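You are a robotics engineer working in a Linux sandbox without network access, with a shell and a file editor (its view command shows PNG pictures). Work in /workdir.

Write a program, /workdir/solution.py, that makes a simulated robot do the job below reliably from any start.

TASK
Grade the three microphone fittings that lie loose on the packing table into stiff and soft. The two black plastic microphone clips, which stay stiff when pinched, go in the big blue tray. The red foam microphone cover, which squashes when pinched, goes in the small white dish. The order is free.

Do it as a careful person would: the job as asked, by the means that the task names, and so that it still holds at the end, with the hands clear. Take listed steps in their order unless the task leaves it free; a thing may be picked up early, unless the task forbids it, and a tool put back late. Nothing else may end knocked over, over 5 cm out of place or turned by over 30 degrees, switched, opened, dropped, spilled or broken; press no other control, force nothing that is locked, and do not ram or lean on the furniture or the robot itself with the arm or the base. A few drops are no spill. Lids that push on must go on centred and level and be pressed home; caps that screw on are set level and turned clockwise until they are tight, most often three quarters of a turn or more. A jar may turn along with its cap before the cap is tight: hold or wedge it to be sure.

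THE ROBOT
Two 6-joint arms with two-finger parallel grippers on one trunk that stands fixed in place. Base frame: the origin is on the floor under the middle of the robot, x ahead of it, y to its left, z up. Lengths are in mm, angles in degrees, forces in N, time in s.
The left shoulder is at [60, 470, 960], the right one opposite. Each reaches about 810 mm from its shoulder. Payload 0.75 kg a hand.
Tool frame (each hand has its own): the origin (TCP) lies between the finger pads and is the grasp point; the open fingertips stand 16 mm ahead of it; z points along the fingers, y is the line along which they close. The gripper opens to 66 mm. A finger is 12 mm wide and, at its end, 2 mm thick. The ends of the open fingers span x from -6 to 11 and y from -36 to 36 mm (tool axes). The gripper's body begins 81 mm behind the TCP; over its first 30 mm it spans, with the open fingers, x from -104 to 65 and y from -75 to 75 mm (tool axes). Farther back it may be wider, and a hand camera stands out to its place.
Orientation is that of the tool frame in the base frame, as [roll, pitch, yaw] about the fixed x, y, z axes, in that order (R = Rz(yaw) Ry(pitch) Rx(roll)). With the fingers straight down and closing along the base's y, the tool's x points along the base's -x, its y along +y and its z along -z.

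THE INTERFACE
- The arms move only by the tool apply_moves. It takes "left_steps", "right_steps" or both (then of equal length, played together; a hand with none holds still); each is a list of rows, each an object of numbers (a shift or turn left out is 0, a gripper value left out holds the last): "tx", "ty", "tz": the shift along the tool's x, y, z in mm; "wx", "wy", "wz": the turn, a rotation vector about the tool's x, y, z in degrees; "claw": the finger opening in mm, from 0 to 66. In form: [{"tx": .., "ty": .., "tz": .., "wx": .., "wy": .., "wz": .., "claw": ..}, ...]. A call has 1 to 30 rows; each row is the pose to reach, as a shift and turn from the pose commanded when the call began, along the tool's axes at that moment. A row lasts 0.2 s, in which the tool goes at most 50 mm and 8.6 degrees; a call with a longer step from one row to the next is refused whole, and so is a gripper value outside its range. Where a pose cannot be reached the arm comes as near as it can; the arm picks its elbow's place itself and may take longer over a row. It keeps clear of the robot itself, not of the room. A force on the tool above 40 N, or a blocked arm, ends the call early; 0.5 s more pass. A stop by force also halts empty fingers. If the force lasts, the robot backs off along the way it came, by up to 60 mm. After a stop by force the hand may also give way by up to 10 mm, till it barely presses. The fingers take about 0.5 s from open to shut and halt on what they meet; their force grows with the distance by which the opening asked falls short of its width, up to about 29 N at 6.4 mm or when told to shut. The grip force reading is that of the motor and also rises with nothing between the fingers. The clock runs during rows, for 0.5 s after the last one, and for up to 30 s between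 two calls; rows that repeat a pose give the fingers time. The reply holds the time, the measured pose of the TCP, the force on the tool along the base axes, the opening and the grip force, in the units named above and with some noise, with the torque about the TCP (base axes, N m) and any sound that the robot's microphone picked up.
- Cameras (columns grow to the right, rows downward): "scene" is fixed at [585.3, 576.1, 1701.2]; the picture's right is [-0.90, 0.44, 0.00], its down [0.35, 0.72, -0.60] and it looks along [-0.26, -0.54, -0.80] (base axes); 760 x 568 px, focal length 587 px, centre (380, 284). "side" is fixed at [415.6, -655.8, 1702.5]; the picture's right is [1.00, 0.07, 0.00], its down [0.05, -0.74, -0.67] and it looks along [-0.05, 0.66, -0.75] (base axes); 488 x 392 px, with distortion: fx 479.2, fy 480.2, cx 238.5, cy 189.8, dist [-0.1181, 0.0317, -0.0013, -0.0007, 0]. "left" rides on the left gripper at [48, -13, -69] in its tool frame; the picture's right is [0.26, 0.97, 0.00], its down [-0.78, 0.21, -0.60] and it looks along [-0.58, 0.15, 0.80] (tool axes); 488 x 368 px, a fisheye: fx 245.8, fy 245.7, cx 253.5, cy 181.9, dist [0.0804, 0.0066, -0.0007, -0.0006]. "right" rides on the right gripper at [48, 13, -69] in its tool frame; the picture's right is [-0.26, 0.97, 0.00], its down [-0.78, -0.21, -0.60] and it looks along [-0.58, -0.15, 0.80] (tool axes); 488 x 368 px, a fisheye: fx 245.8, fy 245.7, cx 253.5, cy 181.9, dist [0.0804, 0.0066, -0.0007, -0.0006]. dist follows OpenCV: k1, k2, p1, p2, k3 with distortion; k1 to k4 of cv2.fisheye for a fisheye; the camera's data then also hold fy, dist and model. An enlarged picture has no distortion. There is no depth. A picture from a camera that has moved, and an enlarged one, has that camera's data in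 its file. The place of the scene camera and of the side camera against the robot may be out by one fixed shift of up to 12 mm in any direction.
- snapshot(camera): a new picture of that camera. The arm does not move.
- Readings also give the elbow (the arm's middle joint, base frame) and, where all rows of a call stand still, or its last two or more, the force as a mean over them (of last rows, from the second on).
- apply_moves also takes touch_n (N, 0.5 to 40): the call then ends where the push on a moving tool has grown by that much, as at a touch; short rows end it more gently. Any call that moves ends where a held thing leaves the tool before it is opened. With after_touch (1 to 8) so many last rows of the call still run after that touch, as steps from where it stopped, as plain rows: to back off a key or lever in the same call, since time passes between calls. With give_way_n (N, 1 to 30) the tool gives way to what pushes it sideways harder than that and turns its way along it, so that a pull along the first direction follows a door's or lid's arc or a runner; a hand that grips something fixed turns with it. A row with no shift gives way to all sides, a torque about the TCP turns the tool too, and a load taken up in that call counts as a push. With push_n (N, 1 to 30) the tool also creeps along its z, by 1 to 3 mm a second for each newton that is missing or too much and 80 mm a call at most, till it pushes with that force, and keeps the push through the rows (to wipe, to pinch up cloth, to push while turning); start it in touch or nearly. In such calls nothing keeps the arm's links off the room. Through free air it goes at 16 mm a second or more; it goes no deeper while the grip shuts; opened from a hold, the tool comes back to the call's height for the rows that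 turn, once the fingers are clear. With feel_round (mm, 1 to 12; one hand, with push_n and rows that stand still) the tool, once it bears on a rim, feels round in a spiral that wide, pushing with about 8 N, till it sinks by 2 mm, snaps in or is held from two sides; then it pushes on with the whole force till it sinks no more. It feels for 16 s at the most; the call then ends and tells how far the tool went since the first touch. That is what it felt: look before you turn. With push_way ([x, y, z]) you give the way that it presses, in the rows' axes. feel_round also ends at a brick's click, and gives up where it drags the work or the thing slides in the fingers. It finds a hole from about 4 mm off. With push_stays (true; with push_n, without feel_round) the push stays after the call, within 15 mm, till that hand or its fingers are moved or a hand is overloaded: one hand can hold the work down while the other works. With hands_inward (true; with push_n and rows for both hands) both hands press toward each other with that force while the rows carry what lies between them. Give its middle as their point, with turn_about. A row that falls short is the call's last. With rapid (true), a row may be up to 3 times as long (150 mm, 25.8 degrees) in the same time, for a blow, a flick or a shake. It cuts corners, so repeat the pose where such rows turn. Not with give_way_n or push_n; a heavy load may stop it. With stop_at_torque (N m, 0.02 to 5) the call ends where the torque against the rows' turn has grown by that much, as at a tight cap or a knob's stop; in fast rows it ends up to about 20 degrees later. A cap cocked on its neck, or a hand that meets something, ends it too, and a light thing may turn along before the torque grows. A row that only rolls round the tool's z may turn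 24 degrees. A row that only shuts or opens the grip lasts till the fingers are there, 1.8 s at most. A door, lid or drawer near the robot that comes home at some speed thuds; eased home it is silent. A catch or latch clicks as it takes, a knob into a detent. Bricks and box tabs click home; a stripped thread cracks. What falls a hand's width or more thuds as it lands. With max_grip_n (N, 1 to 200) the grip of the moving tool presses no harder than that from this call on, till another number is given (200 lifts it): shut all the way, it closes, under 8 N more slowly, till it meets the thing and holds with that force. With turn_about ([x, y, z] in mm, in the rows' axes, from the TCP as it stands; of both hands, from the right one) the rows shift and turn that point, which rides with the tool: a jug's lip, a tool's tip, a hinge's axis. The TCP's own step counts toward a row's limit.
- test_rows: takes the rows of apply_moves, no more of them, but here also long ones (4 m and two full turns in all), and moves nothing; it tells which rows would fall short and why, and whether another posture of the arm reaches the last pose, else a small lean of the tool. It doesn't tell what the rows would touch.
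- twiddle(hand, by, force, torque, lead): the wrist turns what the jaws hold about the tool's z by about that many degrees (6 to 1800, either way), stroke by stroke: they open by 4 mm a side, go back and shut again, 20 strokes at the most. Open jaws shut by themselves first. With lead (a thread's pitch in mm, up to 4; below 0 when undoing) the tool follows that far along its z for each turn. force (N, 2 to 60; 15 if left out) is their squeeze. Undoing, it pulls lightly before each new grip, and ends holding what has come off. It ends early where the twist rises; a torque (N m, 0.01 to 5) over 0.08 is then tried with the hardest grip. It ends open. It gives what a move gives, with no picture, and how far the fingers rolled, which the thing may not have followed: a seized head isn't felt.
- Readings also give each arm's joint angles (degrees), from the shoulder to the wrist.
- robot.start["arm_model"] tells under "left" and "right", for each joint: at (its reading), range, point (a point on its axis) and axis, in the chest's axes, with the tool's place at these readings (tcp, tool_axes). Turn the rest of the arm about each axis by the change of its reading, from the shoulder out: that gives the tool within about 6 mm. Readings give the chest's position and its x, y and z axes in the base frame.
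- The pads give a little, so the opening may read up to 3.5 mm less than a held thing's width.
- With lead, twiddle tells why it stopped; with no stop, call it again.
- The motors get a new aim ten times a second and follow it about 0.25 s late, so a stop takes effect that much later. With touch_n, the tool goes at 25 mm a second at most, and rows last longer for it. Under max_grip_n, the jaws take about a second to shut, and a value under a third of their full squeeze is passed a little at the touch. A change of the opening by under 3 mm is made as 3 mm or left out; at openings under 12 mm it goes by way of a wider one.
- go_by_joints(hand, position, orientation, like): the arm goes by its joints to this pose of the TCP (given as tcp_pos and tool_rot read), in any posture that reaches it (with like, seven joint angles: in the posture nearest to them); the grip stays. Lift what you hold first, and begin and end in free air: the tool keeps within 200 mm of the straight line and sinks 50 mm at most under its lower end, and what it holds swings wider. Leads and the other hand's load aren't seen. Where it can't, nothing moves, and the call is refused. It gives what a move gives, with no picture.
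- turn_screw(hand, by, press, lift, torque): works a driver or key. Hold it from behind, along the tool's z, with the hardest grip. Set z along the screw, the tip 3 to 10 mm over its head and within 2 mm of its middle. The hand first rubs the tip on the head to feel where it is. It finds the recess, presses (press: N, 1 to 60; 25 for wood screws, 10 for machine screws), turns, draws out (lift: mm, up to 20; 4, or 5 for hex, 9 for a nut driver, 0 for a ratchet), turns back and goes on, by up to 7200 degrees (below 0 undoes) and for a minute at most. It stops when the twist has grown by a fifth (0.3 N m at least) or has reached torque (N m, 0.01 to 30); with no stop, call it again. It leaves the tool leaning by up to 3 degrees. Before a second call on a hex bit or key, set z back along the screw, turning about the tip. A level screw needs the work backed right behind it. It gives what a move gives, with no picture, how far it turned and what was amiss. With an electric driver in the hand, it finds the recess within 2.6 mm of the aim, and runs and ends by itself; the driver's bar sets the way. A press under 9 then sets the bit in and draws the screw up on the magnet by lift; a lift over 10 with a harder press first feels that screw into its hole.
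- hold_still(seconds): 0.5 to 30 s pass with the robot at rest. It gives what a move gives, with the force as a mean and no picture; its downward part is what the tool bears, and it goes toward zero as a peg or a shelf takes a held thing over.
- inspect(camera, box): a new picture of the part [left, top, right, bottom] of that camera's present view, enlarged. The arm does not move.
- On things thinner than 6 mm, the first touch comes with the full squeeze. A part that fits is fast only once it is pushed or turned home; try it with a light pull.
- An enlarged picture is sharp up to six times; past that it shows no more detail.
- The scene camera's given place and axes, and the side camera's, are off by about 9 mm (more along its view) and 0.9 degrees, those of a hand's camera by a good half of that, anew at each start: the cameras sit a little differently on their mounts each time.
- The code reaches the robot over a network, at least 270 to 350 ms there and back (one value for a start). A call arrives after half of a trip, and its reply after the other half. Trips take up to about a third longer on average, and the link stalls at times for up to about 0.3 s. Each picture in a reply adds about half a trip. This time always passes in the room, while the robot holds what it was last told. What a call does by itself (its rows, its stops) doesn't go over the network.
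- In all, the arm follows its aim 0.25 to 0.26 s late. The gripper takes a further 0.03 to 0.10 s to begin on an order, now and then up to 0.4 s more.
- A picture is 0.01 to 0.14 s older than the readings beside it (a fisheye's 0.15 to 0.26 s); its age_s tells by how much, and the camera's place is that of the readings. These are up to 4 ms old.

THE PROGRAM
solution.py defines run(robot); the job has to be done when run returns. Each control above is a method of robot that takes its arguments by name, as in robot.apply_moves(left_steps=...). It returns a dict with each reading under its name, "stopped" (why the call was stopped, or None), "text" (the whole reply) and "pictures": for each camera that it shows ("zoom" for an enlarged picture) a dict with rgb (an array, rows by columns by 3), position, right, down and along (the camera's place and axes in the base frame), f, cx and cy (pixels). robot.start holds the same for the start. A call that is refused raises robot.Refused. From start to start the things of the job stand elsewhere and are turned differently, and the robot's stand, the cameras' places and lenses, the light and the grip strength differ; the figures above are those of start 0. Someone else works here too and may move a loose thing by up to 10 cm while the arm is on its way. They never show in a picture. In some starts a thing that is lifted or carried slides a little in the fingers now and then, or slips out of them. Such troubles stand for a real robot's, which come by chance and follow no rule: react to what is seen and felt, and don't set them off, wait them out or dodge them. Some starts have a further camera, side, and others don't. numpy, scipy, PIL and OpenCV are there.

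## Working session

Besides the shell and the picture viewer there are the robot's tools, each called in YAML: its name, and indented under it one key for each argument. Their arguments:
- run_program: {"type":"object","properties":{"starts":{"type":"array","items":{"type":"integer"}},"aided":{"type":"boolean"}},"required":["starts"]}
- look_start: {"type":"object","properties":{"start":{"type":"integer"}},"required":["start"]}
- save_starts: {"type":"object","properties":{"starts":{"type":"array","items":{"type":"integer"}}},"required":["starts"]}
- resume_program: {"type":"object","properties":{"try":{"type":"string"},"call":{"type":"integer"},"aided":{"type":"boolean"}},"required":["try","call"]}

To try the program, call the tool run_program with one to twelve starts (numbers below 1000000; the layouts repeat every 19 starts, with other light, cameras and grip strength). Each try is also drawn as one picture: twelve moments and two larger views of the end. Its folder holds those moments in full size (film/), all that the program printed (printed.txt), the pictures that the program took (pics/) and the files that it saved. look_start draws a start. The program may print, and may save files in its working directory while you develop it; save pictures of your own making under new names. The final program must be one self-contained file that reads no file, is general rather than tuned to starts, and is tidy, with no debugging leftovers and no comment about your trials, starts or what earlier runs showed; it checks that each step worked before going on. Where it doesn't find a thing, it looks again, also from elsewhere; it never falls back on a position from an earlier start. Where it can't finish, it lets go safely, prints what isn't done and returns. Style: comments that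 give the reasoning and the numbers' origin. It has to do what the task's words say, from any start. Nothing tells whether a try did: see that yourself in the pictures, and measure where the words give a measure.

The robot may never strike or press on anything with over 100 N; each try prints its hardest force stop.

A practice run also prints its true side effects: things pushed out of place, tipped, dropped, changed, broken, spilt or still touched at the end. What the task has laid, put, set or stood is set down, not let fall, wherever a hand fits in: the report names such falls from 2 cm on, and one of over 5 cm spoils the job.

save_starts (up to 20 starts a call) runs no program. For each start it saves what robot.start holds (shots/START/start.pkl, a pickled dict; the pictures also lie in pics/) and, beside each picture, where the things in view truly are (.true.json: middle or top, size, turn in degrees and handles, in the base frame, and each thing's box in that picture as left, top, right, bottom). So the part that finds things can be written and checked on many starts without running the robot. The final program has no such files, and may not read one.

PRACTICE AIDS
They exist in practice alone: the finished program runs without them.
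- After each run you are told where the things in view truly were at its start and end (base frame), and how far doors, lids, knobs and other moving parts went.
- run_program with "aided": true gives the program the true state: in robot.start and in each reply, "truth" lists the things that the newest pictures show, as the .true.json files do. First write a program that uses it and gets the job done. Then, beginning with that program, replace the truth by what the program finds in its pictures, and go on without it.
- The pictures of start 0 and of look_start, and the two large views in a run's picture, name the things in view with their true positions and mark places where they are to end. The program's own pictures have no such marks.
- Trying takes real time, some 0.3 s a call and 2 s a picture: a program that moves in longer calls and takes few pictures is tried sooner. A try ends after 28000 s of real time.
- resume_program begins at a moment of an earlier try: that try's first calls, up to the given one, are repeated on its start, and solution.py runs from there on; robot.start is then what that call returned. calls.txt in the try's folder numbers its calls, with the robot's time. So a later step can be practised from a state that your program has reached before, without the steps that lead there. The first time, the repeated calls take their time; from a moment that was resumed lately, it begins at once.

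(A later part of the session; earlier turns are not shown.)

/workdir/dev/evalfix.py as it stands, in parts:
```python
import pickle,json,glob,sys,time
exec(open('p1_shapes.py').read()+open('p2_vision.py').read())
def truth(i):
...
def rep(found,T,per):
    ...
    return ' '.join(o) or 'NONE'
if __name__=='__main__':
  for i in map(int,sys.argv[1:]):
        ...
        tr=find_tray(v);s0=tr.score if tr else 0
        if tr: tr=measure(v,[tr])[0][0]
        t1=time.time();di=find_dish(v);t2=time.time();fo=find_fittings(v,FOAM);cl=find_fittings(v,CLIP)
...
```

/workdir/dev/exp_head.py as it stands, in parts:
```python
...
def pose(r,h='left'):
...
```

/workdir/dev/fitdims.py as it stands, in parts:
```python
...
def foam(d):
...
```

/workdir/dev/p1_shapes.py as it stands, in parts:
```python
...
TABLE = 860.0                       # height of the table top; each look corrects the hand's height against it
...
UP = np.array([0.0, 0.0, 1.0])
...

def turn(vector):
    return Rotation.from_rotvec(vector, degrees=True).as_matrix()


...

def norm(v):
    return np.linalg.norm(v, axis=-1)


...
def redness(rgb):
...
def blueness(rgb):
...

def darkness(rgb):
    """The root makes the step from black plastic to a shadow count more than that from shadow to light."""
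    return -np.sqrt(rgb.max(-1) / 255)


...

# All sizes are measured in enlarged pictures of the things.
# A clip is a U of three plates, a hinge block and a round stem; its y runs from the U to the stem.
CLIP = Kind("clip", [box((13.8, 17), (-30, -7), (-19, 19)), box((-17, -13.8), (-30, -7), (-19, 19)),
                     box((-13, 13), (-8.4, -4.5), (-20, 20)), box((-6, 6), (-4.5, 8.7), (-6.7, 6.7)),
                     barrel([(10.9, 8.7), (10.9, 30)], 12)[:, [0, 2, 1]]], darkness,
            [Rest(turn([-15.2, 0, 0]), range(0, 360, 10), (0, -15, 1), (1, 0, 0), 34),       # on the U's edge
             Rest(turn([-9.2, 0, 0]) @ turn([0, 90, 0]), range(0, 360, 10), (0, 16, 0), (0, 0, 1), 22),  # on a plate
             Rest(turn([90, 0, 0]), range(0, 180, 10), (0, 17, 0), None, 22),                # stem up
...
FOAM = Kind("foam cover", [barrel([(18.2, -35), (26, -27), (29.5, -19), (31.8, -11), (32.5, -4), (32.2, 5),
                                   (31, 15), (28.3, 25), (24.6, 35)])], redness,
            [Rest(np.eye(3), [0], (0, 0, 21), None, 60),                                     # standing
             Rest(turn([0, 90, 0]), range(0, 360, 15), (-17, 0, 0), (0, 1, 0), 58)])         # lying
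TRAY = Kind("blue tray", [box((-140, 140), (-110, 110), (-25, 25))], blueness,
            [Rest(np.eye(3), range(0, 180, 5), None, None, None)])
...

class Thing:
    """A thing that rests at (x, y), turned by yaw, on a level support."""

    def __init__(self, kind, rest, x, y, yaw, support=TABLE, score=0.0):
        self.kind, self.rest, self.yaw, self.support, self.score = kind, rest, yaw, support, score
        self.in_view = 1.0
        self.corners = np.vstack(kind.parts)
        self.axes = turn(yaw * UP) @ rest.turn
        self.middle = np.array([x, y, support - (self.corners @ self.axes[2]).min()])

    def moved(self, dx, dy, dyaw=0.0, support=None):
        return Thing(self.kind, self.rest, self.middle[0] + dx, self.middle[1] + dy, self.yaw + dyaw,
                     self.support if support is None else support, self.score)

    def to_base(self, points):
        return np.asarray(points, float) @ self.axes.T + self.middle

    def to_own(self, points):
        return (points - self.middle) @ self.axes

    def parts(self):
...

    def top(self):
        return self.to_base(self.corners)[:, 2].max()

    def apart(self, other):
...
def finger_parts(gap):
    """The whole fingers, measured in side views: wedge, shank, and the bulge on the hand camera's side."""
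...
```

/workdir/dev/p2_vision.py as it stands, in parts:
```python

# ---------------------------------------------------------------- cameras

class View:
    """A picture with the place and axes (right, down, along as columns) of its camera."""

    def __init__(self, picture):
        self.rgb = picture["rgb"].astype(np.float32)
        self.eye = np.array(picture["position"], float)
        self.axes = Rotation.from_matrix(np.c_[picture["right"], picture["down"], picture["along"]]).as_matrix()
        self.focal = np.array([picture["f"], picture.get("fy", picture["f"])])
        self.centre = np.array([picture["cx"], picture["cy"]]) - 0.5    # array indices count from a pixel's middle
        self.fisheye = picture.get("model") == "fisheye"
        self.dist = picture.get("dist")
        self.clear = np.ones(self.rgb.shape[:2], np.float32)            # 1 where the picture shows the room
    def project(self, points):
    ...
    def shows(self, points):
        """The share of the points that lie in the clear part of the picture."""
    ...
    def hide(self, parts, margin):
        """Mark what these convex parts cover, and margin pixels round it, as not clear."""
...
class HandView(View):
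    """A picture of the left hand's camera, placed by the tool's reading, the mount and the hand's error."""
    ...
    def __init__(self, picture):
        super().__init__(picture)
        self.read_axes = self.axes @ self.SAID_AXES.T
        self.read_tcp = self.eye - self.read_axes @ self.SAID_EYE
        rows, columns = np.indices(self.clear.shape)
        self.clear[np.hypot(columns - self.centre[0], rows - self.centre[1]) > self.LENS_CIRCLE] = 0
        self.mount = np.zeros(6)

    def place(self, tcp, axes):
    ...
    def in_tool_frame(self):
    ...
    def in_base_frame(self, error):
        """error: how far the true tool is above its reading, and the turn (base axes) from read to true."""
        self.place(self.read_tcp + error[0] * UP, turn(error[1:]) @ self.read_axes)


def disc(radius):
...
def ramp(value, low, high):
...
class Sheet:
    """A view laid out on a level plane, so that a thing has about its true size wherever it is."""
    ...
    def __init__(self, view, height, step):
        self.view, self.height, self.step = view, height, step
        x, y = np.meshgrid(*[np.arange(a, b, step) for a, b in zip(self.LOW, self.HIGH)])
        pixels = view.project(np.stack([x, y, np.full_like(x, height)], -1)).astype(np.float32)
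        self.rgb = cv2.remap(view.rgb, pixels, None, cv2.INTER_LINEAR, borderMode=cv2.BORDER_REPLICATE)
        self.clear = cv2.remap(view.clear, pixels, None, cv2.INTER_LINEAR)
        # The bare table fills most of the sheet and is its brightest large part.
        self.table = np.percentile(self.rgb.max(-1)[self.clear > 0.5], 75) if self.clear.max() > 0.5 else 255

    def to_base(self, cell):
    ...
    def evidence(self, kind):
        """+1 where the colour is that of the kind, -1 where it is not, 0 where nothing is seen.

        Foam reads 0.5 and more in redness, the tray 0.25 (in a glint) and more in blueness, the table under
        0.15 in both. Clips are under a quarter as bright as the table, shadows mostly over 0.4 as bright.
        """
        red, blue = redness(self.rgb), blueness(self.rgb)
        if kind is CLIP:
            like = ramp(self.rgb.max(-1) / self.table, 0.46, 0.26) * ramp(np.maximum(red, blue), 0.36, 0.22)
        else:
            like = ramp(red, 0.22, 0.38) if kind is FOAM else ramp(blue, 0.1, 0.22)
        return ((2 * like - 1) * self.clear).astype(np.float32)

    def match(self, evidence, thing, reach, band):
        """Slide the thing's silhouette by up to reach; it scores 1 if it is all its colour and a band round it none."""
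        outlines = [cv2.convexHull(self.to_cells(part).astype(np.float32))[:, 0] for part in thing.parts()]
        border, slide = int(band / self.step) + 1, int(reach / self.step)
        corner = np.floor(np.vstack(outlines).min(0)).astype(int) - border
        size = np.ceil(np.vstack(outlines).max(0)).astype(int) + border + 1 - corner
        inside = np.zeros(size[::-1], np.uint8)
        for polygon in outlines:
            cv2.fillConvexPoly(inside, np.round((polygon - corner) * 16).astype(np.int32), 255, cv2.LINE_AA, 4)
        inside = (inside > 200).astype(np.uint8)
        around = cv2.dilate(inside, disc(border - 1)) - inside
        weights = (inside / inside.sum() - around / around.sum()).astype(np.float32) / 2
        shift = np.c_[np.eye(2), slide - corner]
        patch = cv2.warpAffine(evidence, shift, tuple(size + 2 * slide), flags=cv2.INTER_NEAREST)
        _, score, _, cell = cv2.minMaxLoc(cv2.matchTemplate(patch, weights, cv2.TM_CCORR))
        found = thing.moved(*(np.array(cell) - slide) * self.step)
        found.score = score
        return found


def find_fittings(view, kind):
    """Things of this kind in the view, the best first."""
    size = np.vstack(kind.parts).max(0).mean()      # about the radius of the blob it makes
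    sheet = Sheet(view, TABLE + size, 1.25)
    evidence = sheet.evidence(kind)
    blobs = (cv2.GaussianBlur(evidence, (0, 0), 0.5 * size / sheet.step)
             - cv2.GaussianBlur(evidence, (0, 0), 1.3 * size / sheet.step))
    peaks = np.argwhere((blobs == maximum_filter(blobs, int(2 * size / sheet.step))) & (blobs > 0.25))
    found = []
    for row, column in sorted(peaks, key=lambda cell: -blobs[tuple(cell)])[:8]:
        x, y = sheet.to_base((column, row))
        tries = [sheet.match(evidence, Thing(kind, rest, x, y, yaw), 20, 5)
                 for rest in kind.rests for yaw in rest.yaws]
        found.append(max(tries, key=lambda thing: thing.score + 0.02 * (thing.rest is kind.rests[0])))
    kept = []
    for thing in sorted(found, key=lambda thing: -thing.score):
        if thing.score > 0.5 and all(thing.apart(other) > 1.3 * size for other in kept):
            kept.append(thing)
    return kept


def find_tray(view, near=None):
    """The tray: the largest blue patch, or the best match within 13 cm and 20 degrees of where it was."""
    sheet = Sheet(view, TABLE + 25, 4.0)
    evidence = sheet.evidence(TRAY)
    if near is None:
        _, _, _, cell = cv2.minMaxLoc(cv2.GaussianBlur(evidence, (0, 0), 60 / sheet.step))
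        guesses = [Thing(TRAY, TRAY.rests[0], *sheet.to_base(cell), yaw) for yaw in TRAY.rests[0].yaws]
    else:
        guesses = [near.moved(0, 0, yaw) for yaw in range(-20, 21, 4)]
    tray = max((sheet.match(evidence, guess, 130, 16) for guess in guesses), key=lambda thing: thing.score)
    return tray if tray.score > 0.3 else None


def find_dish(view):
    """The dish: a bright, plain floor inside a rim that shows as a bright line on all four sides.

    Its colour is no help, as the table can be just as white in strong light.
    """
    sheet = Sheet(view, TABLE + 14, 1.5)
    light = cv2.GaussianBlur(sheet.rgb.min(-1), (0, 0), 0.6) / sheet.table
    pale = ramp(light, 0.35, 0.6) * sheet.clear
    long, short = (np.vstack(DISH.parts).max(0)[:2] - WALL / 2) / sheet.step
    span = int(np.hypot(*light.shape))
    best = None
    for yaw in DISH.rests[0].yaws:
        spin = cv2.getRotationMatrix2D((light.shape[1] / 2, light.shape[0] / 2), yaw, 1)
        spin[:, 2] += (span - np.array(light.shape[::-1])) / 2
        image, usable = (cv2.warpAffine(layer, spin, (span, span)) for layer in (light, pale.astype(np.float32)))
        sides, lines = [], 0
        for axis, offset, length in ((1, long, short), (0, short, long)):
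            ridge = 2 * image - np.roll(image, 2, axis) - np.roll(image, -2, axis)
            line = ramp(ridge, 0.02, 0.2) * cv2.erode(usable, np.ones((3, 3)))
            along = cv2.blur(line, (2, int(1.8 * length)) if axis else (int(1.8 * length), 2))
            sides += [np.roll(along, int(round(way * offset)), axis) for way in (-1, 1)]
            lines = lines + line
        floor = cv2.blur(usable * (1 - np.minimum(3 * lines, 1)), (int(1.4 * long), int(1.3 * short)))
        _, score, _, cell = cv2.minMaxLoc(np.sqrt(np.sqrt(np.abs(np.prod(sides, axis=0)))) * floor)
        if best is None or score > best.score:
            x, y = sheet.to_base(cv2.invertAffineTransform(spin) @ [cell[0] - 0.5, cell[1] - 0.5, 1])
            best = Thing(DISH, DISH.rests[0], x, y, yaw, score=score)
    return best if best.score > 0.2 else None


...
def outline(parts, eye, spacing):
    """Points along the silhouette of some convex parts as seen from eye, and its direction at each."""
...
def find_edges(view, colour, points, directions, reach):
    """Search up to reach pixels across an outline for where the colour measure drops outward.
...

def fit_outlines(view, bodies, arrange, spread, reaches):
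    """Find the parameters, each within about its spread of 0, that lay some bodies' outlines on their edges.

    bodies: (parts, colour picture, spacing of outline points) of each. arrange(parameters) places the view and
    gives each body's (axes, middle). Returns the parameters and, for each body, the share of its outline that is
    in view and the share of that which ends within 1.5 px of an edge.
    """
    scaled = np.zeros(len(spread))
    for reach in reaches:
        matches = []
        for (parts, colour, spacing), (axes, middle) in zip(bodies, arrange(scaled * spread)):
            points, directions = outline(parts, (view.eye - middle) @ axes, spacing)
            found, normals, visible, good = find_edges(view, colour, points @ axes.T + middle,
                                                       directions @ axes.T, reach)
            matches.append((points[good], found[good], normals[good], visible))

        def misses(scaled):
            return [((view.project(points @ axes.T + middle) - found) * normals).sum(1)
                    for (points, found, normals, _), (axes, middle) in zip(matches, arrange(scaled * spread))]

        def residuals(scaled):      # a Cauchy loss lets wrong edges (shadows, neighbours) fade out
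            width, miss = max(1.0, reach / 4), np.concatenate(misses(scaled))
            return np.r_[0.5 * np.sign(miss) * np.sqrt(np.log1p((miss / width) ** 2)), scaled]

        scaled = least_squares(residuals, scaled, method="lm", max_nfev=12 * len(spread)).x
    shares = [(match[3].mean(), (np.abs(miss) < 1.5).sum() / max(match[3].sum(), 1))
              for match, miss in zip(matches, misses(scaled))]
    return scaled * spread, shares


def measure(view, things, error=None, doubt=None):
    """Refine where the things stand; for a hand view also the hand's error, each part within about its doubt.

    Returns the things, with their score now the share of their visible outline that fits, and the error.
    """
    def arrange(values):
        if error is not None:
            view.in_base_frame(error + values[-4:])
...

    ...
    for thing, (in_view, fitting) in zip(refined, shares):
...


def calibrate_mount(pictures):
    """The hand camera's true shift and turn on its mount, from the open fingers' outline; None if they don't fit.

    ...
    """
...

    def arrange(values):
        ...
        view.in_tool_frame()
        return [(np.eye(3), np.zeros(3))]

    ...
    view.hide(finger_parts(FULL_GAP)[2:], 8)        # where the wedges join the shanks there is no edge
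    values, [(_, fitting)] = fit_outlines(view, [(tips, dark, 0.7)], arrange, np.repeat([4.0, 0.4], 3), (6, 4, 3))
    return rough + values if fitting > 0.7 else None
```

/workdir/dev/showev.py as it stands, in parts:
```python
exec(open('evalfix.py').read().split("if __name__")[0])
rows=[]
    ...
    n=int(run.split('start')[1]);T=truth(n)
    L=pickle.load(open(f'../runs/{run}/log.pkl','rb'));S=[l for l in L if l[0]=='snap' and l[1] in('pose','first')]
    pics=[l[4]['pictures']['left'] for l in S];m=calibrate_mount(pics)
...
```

View /tmp/a.png

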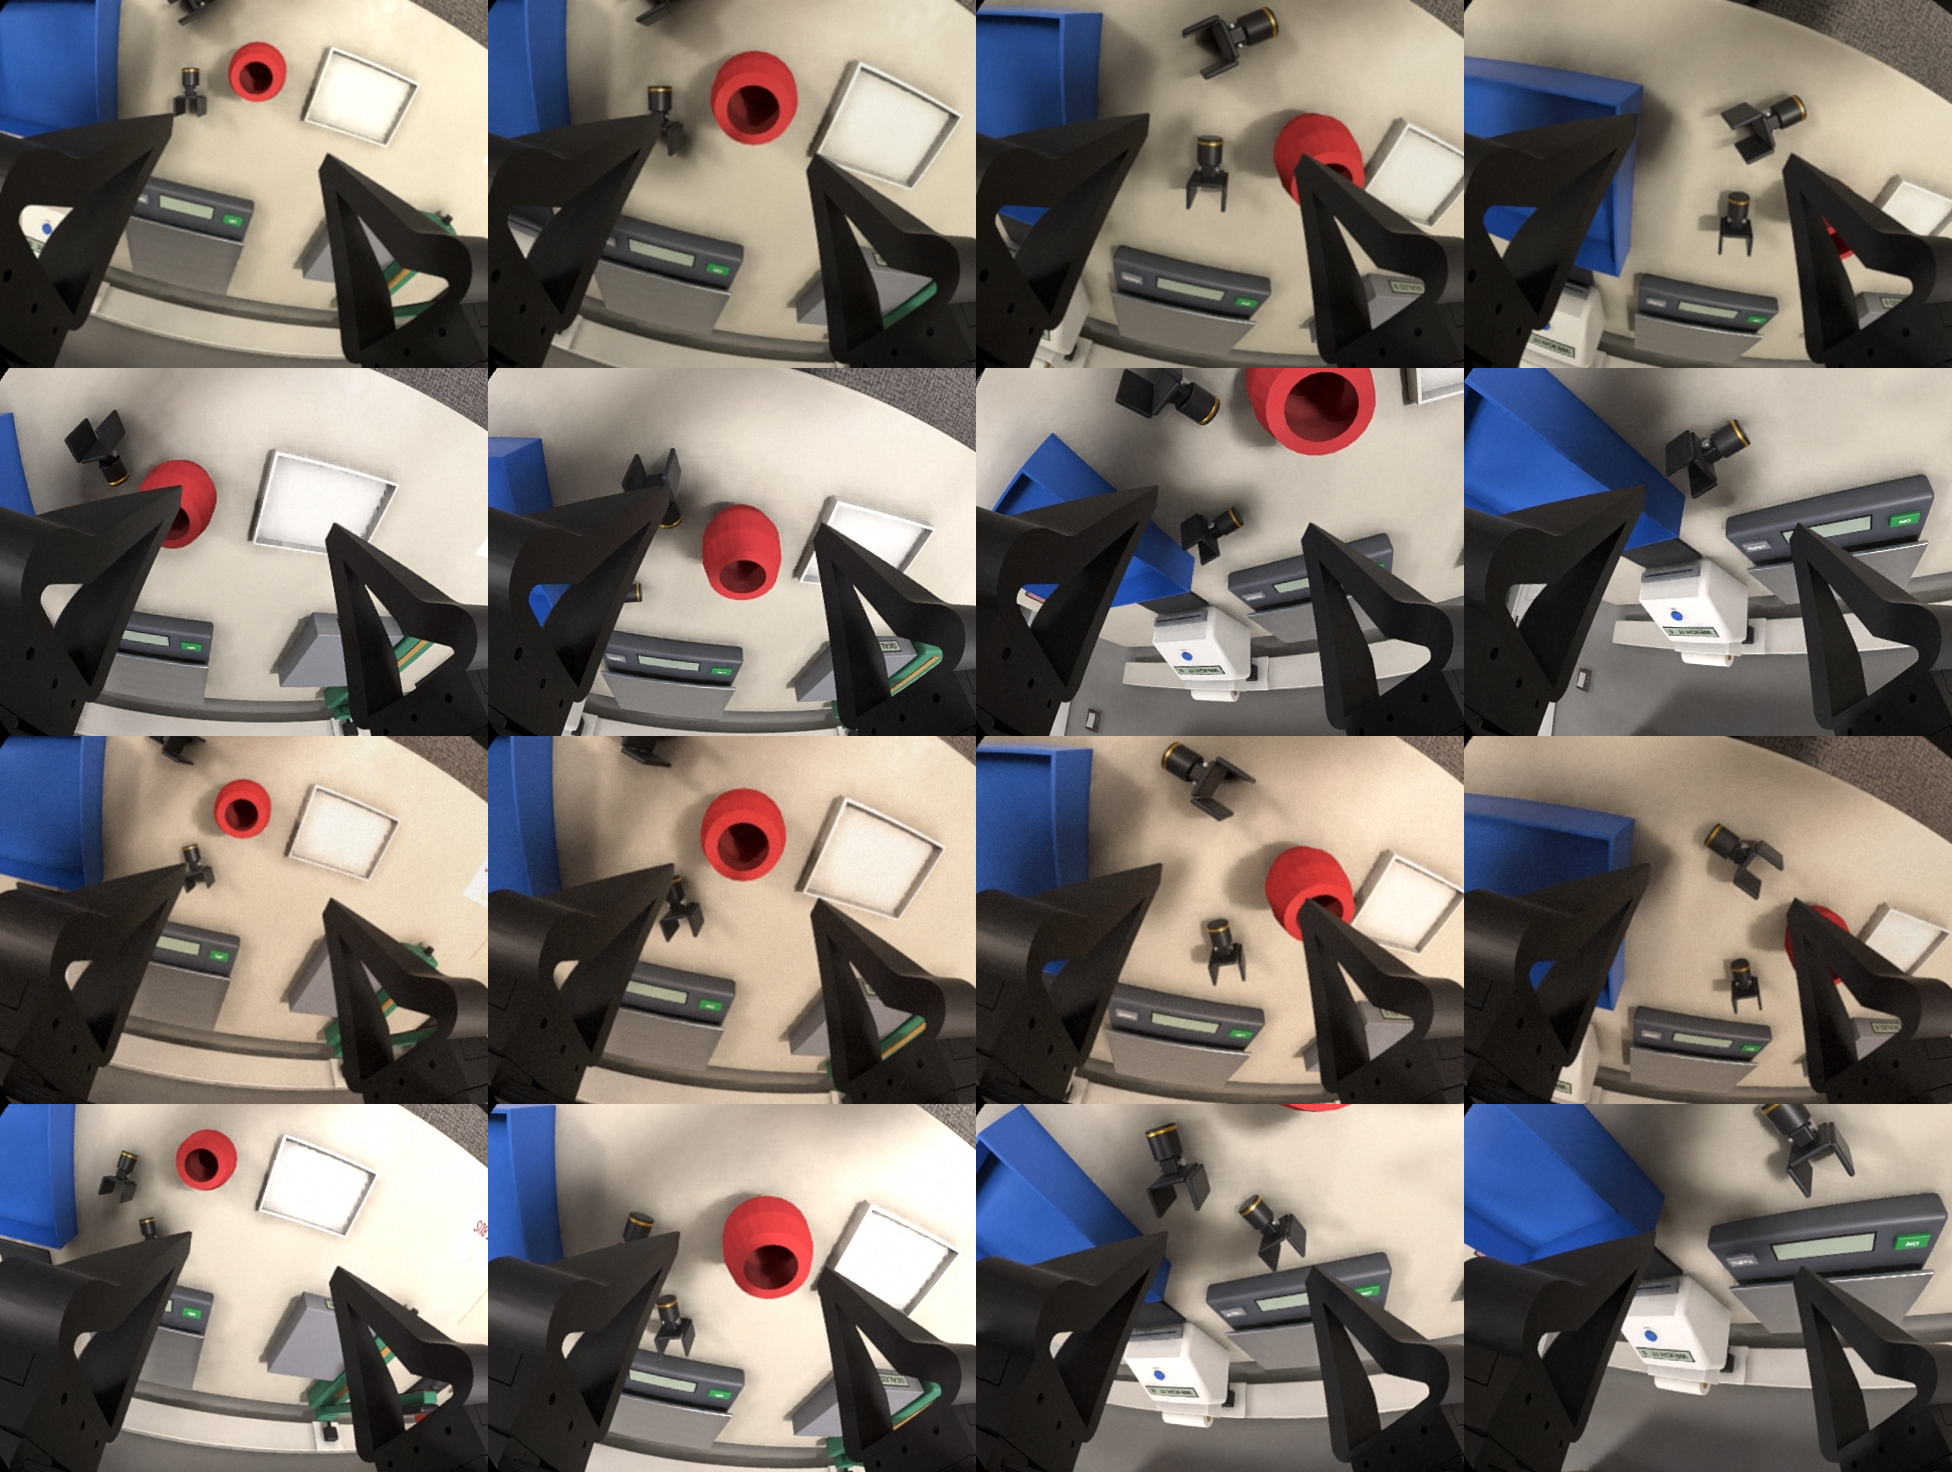

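```bash
cd /workdir/dev; python3 - <<'E'
import re
s=open('p1_shapes.py').read()
s=s.replace('''def darkness(rgb):
    """The root makes the step from black plastic to a shadow count more than that from shadow to light."""
    return -np.sqrt(rgb.max(-1) / 255)
''','''def lightness(rgb):
    """Low on black plastic and on the clip's brass ring, which reflect little blue; high on table, tray and foam."""
    return np.maximum(rgb[..., 2], rgb[..., 0] - rgb[..., 1])


def darkness(rgb):
    """The root makes the step from black plastic to a shadow count more than that from shadow to light."""
    return -np.sqrt(lightness(rgb) / 255)
''')
a=s.index('class Thing:');b=s.index('    def to_base(self, points):')
s=s[:a]+'''class Thing:
    """A thing that rests on the table at (x, y), turned by yaw. Its score tells how well it fitted a picture."""

    def __init__(self, kind, rest, x, y, yaw, score=0.0):
        self.kind, self.rest, self.yaw, self.score = kind, rest, yaw, score
        self.corners = np.vstack(kind.parts)
        self.axes = turn(yaw * UP) @ rest.turn
        self.middle = np.array([x, y, TABLE - (self.corners @ self.axes[2]).min()])

    def moved(self, dx, dy, dyaw=0.0, score=0.0):
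        return Thing(self.kind, self.rest, self.middle[0] + dx, self.middle[1] + dy, self.yaw + dyaw, score)

'''+s[b:]
s=s.replace('''    def top(self):
        return self.to_base(self.corners)[:, 2].max()
''','''    def points(self):
        return self.to_base(self.corners)
''')
open('p1_shapes.py','w').write(s)

s=open('p2_vision.py').read()
s=s.replace('''        """error: how far the true tool is above its reading, and the turn (base axes) from read to true."""
        self.place(self.read_tcp + error[0] * UP, turn(error[1:]) @ self.read_axes)''','''        self.place(*corrected(self.reading, error))''')
s=s.replace('''        self.read_axes = self.axes @ self.SAID_AXES.T
        self.read_tcp = self.eye - self.read_axes @ self.SAID_EYE
''','''        axes = self.axes @ self.SAID_AXES.T
        self.reading = Pose(self.eye - axes @ self.SAID_EYE, axes)
''')
s=s.replace('''        # The bare table fills most of the sheet and is its brightest large part.
        self.table = np.percentile(self.rgb.max(-1)[self.clear > 0.5], 75) if self.clear.max() > 0.5 else 255
''','')
s=s.replace('''0.15 in both. Clips are under a quarter as bright as the table, shadows mostly over 0.4 as bright.
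        """
        red, blue = redness(self.rgb), blueness(self.rgb)
        if kind is CLIP:
            like = ramp(self.rgb.max(-1) / self.table, 0.46, 0.26) * ramp(np.maximum(red, blue), 0.36, 0.22)
''','''0.15 in both. A clip is under 0.4 as light as the ground round it, even in the gripper's shadow; that
        ground is what is left when all dark patches narrower than 60 mm are filled in.
        """
        red, blue = redness(self.rgb), blueness(self.rgb)
        if kind is CLIP:
            light = cv2.convertScaleAbs(lightness(self.rgb))
            ground = cv2.morphologyEx(light, cv2.MORPH_CLOSE, disc(30 / self.step))
            like = ramp(light / (ground + 1.0), 0.62, 0.38) * ramp(np.maximum(red, blue), 0.4, 0.26)
''')
s=s.replace('''        found = thing.moved(*(np.array(cell) - slide) * self.step)
        found.score = score
        return found
''','''        return thing.moved(*(np.array(cell) - slide) * self.step, score=score)
''')
s=s.replace('''    light = cv2.GaussianBlur(sheet.rgb.min(-1), (0, 0), 0.6) / sheet.table
''','''    light = cv2.GaussianBlur(sheet.rgb.min(-1), (0, 0), 0.6)
    light /= np.percentile(light[sheet.clear > 0.5], 75)    # the bare table, which fills most of the sheet
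''')
a=s.index('def measure(');b=s.index('def calibrate_mount')
s=s[:a]+'''def measure(view, thing, error=None, doubt=None):
    """Refine where a thing stands; for a hand view also the hand's error, each part within about its doubt.

    Returns the thing, with its score now the share of its visible outline that fits, and the error.
    """
    def arrange(values):
        if error is not None:
            view.in_base_frame(error + values[3:])
        return turn(values[2] * UP) @ thing.axes, thing.middle + [*values[:2], 0]

    spread = np.r_[15.0, 15.0, 15.0, [] if error is None else doubt]
    spacing = 4.0 if thing.kind is TRAY else 1.5
    values, share = fit_outline(view, thing.kind.parts, thing.kind.colour(view.rgb), spacing, arrange, spread,
                                (9, 7, 5, 3, 3))
    arrange(np.zeros(len(spread)))
    return thing.moved(*values[:3], score=share), None if error is None else error + values[3:]


'''+s[b:]
a=s.index('def fit_outlines(');b=s.index('def measure(')
s=s[:a]+'''def fit_outline(view, parts, colour, spacing, arrange, spread, reaches):
    """Find the parameters, each within about its spread of 0, that lay a body's outline on its edges.

    arrange(parameters) places the view and gives the body's axes and middle. The search narrows through reaches.
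    Returns the parameters and the share of the visible outline that ends within 1.5 px of an edge.
    """
    scaled = np.zeros(len(spread))
    for reach in reaches:
        axes, middle = arrange(scaled * spread)
        points, directions = outline(parts, (view.eye - middle) @ axes, spacing)
        found, normals, visible, good = find_edges(view, colour, points @ axes.T + middle, directions @ axes.T, reach)

        def misses(scaled):
            axes, middle = arrange(scaled * spread)
            return ((view.project(points @ axes.T + middle) - found) * normals).sum(1)[good]

        def residuals(scaled):      # a Cauchy loss lets wrong edges (shadows, neighbours) fade out
            width, miss = max(1.0, reach / 4), misses(scaled)
            return np.r_[0.5 * np.sign(miss) * np.sqrt(np.log1p((miss / width) ** 2)), scaled]

        scaled = least_squares(residuals, scaled, method="lm", max_nfev=12 * len(spread)).x
    return scaled * spread, (np.abs(misses(scaled)) < 1.5).sum() / max(visible.sum(), 1)


'''+s[b:]
s=s.replace("return [(np.eye(3), np.zeros(3))]","return np.eye(3), np.zeros(3)")
s=s.replace('''    values, [(_, fitting)] = fit_outlines(view, [(tips, dark, 0.7)], arrange, np.repeat([4.0, 0.4], 3), (6, 4, 3))
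    return rough + values if fitting > 0.7 else None''','''    values, share = fit_outline(view, tips, dark, 0.7, arrange, np.repeat([4.0, 0.4], 3), (6, 4, 3))
    return rough + values if share > 0.7 else None''')
a=s.index('def find_fittings(');b=s.index('def find_tray(')
s=s[:a]+'''def find_fittings(view, kind, error=None):
    """Things of this kind in the view, the best first; error is the hand's, for a hand view.

    Each blob of the right colour and size is tried with the silhouette of every rest and yaw. The likeliest few
    are then laid on the picture's edges; the score is the mean of both fits.
    """
    size = np.vstack(kind.parts).max(0).mean()      # about the radius of the blob it makes
    sheet = Sheet(view, TABLE + size, 1.25)
    evidence = sheet.evidence(kind)
    blobs = (cv2.GaussianBlur(evidence, (0, 0), 0.5 * size / sheet.step)
             - cv2.GaussianBlur(evidence, (0, 0), 1.3 * size / sheet.step))
    peaks = np.argwhere((blobs == maximum_filter(blobs, int(2 * size / sheet.step))) & (blobs > 0.25))
    found = []
    for row, column in sorted(peaks, key=lambda cell: -blobs[tuple(cell)])[:8]:
        x, y = sheet.to_base((column, row))
        tries = [sheet.match(evidence, Thing(kind, rest, x, y, yaw), 20, 5) for rest in kind.rests for yaw in rest.yaws]
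        likely = distinct([thing for thing in tries if thing.score > 0.45],
                          lambda a, b: a.rest is b.rest and abs(wrap(a.yaw - b.yaw)) < 60)
        for thing in likely[:4]:
            fitted, _ = measure(view, thing, error, DOUBT_BY_FITTING)
            found.append(fitted.moved(0, 0, score=(thing.score + fitted.score) / 2))
    return distinct([thing for thing in found if thing.score > 0.5], lambda a, b: a.apart(b) < 1.3 * size)


def distinct(things, alike):
    """The things, best first, without those that are like a better one."""
    kept = []
    for thing in sorted(things, key=lambda thing: -thing.score):
        if not any(alike(thing, other) for other in kept):
            kept.append(thing)
    return kept


'''+s[b:]
s=s.replace('''# ---------------------------------------------------------------- cameras
''','''# ---------------------------------------------------------------- cameras

# The true hand is some millimetres and up to 6 degrees off its reading. Its error is kept as three numbers: how
# much higher it is, and its tilt about x and y. The rest needs no estimate, as things are measured from the hand.
# A fitting's size in the picture tells the height; only the large tray tells the tilt.
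DOUBT_BY_FITTING = (5.0, 0.1, 0.1)
DOUBT_BY_TRAY = (5.0, 3.0, 3.0)


def corrected(pose, error):
    return Pose(pose.tcp + error[0] * UP, turn([*error[1:], 0]) @ pose.axes)

''')
open('p2_vision.py','w').write(s)
s=open('p1_shapes.py').read()
s=s.replace('''def turn(vector):''','''Pose = namedtuple("Pose", "tcp axes")


def turn(vector):''')
s=s.replace('''def norm(v):''','''def wrap(angle):
    return (angle + 180) % 360 - 180


def norm(v):''')
open('p1_shapes.py','w').write(s)
E
sed -i 's/if tr: tr=measure(v,\[tr\])\[0\]\[0\]/if tr: tr=measure(v,tr)[0]/' evalfix.py
cat > evalhand.py <<'E'
exec(open('evalfix.py').read().split("if __name__")[0])
for run in sys.argv[1:]:
    n=int(run.split('start')[1]);T=truth(n)
    L=pickle.load(open(f'../runs/{run}/log.pkl','rb'));S=[l for l in L if l[0]=='snap' and l[1] in('pose','first')]
    pics=[l[4]['pictures']['left'] for l in S]
    m=calibrate_mount(pics);print(run)
    for l in S:
        v=HandView(l[4]['pictures']['left']);v.mount=m;v.in_tool_frame();v.hide(finger_parts(66),3)
        e=np.zeros(3);v.in_base_frame(e);t0=time.time()
        fo=find_fittings(v,FOAM,e);cl=find_fittings(v,CLIP,e);t1=time.time()
        exp=[round(v.shows(Thing(CLIP,CLIP.rests[0],*t['centre'][:2],t['yaw']).points()),1) for t in T['clip']]
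        print(np.round(v.reading.tcp).astype(int),'| F',rep(fo,T['foam'],360),'| C',exp,rep(cl,T['clip'],360),'%.1f'%(t1-t0))
E
python3 evalhand.py 003_start0 005_start11 > /tmp/o1 & python3 evalhand.py 005_start2 005_start5 > /tmp/o2; wait; cat /tmp/o1 /tmp/o2
```

```text
003_start0
[ 419  230 1103] | F 0.97/16/3 | C [0.2, 1.0] 0.71/19/0 2.0
[ 421  220 1005] | F 0.97/11/0 | C [0.1, 0.6] NONE 1.6
[421 219 986] | F 0.96/11/-2 | C [0.0, 0.9] NONE 2.0
[421 220 984] | F 0.93/9/2 | C [0.9, 1.0] 0.82/10/0 0.70/7/0 2.0
[421 220 984] | F 0.95/9/2 | C [1.0, 0.8] 0.73/6/1 0.69/11/0 2.4
[422 220 983] | F 0.93/10/2 | C [0.9, 1.0] 0.66/9/3 0.63/11/-3r1 1.8
[421 221 982] | F 0.97/9/-4 | C [0.5, 1.0] 0.80/10/0 1.8
[421 220 981] | F 0.95/11/-1 | C [0.0, 0.6] 0.63/13/0 1.4
[401 153 982] | F 0.79/12/-4 | C [0.9, 1.0] 0.83/15/-1 0.69/12/0r1 1.8
[ 401  152 1049] | F 0.93/16/4 | C [1.0, 1.0] 0.75/19/-1 0.68/15/-1r1 1.8
[352 101 985] | F NONE | C [1.0, 1.0] 0.86/21/-1 0.80/15/0 1.6
[478 120 981] | F NONE | C [0.0, 0.7] 0.58/9/-1 1.0
[537  80 980] | F NONE | C [0.0, 0.0] NONE 0.8
[483 -37 981] | F NONE | C [0.0, 0.0] NONE 1.2
[422   2 985] | F NONE | C [0.0, 0.7] NONE 1.1
[422 327 975] | F 0.84/9/0 | C [0.0, 0.8] NONE 1.1
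[ 419  329 1034] | F 0.73/12/0 | C [0.0, 1.0] 0.73/11/0 1.2
005_start11
[ 416  230 1100] | F 0.90/10/0 | C [1.0, 0.0] 0.93/16/1 1.3
[ 421  220 1007] | F 0.80/5/0 | C [1.0, 0.0] 0.88/12/2 1.3
[420 219 984] | F 0.90/3/4 | C [0.1, 0.5] NONE 1.2
[420 220 982] | F 0.94/4/-1 | C [0.4, 1.0] 0.87/14/4 1.4
[421 220 982] | F 0.80/4/-1 | C [1.0, 0.0] 0.69/12/2 1.8
[421 219 982] | F 0.96/4/1 | C [1.0, 0.1] 0.77/11/2 1.2
[420 220 982] | F 0.93/4/0 | C [0.9, 1.0] 0.88/14/3 0.70/11/2 1.5
[421 219 982] | F 0.86/3/2 | C [0.0, 0.0] NONE 1.2
[400 151 983] | F 0.94/5/0 | C [0.7, 0.2] NONE 0.9
[ 399  151 1053] | F 0.97/7/3 | C [1.0, 0.2] 0.84/10/2 1.4
[350 100 987] | F 0.89/4/-150r1 | C [1.0, 1.0] 0.78/4/3 0.77/3/2 1.8
[478 121 983] | F 0.80/8/-3 | C [0.8, 1.0] 0.85/8/4 0.75/11/3 1.7
[540  82 981] | F NONE | C [0.0, 1.0] 0.76/7/4 1.1
[481 -40 983] | F NONE | C [0.0, 0.9] 0.71/6/3 1.4
[ 422    0 1003] | F NONE | C [0.8, 0.9] 0.69/5/4 1.3
[422 328 971] | F NONE | C [0.4, 0.0] NONE 1.0
[ 420  329 1033] | F 0.77/14/131r1 | C [0.7, 1.0] 0.76/31/1 1.2
005_start2
[ 419  232 1101] | F 0.97/3/-4 | C [0.4, 0.9] 0.70/4/-1 0.59/12/-4r2 1.8
[ 423  221 1002] | F 0.96/2/-3 | C [0.2, 0.8] 0.80/5/0 1.5
[422 221 984] | F 0.95/1/2 | C [0.0, 0.9] 0.75/4/-1 1.7
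[422 218 982] | F 0.95/3/2 | C [1.0, 1.0] 0.82/8/-1 0.72/5/0 2.0
[421 218 981] | F 0.95/3/1 | C [1.0, 1.0] 0.86/7/0 0.74/7/0 0.51/28/-8r2 2.3
[419 218 980] | F 0.95/2/-1 | C [0.5, 0.7] NONE 1.6
[421 218 980] | F 0.95/3/0 | C [0.5, 0.9] 0.78/7/0 2.4
[420 220 980] | F 0.95/1/1 | C [0.0, 1.0] 0.81/3/-1 1.9
[403 152 980] | F 0.84/3/-4 | C [1.0, 1.0] 0.86/7/-1 0.79/2/0 1.8
[ 402  152 1046] | F 0.96/4/-1 | C [1.0, 1.0] 0.83/7/-1 0.80/3/0 1.7
[353 101 983] | F NONE | C [1.0, 1.0] 0.85/4/0 0.79/8/-1 1.6
[480 120 979] | F NONE | C [0.0, 1.0] 0.80/7/0 1.2
[539  78 979] | F NONE | C [0.0, 0.1] NONE 0.8
[482 -39 979] | F NONE | C [0.0, 0.0] NONE 1.2
[422   0 994] | F NONE | C [0.0, 0.3] NONE 1.1
[422 327 971] | F 0.94/1/-3 | C [0.1, 0.2] NONE 1.1
[ 423  330 1032] | F 0.76/2/0 | C [0.0, 1.0] 0.75/5/0 1.2
005_start5
[ 419  230 1102] | F 0.98/7/3 | C [1.0, 0.2] 0.79/11/0 1.5
[ 420  219 1002] | F 0.96/4/4 | C [1.0, 0.0] 0.75/6/0 1.4
[421 218 986] | F 0.90/4/1 | C [0.1, 1.0] 0.76/3/-1 1.6
[421 219 983] | F 0.86/3/-3 | C [0.2, 1.0] 0.80/7/0 1.4
[421 219 983] | F 0.96/4/0 | C [0.9, 0.3] 0.78/9/1 1.6
[421 219 982] | F 0.91/5/3 | C [1.0, 0.8] 0.82/10/1 0.70/8/0 1.2
[420 220 982] | F 0.87/4/-2 | C [1.0, 1.0] 0.81/9/0 0.78/7/0 1.6
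[421 219 982] | F 0.87/4/-1 | C [0.0, 0.9] 0.67/3/-1 1.5
[400 152 981] | F 0.97/1/-5 | C [0.2, 1.0] 0.79/3/-1 1.2
[ 399  152 1050] | F 0.98/3/0 | C [0.7, 1.0] 0.81/4/-2 1.3
[352 100 986] | F 0.82/0/0 | C [1.0, 1.0] 0.77/5/-2 0.77/0/-2 1.6
[479 121 982] | F NONE | C [1.0, 1.0] 0.87/2/-1 0.77/1/0 1.3
[539  80 979] | F NONE | C [0.0, 0.9] 0.71/5/-2 1.0
[481 -38 978] | F NONE | C [0.0, 0.0] NONE 1.2
[ 422    0 1000] | F NONE | C [1.0, 1.0] 0.79/8/-2 0.68/6/-2 1.7
[422 326 973] | F 0.85/5/3 | C [0.1, 0.0] NONE 1.0
[ 422  329 1033] | F 0.72/9/113r1 | C [0.7, 1.0] 0.86/6/0 0.68/9/-3 1.5
```

```bash
cd /workdir/dev; cat > showfit.py <<'E'
exec(open('evalfix.py').read().split("if __name__")[0])
tiles=[]
for run,ks in (('003_start0',(8,9,5,2)),('005_start11',(11,12,13)),('005_start2',(8,9)),('005_start5',(11,14))):
    n=int(run.split('start')[1]);T=truth(n)
    L=pickle.load(open(f'../runs/{run}/log.pkl','rb'));S=[l for l in L if l[0]=='snap' and l[1] in('pose','first')]
    pics=[l[4]['pictures']['left'] for l in S];m=calibrate_mount(pics)
    for k in ks:
        v=HandView(pics[k]);v.mount=m;v.in_tool_frame();v.hide(finger_parts(66),3);e=np.zeros(3);v.in_base_frame(e)
        for c in find_fittings(v,CLIP,e):
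            best=None
            t=min(T['clip'],key=lambda t:norm(c.middle[:2]-t['centre'][:2]))
            c0=Thing(CLIP,CLIP.rests[0],*c.middle[:2],c.yaw if c.rest is CLIP.rests[0] else t['yaw'])
            f,e2=measure(v,c0,e,DOUBT_BY_FITTING);v.in_base_frame(e2)
            P,_=outline(f.parts(),v.eye,1.5);uv=v.project(P);c_=uv.mean(0);Z=3
            M=np.array([[Z,0,180-Z*c_[0]],[0,Z,180-Z*c_[1]]]);im=cv2.warpAffine((255*(v.rgb/255)**.6).astype(np.uint8),M,(360,360),flags=cv2.INTER_CUBIC)
            for q in uv: cv2.circle(im,tuple(np.round(M@[*q,1]).astype(int)),1,(0,255,0),-1)
            cv2.putText(im,'%s %d %.2f dz%.1f'%(run[4:],k,f.score,e2[0]),(4,16),0,.55,(255,0,255),2);tiles.append(im);v.in_base_frame(e)
tiles=(tiles+[tiles[0]*0]*20)[:15]
cv2.imwrite('/tmp/a.png',np.vstack([np.hstack(tiles[k:k+5]) for k in(0,5,10)])[:,:,::-1])
E
python3 showfit.py
```

```text
(no output)
```

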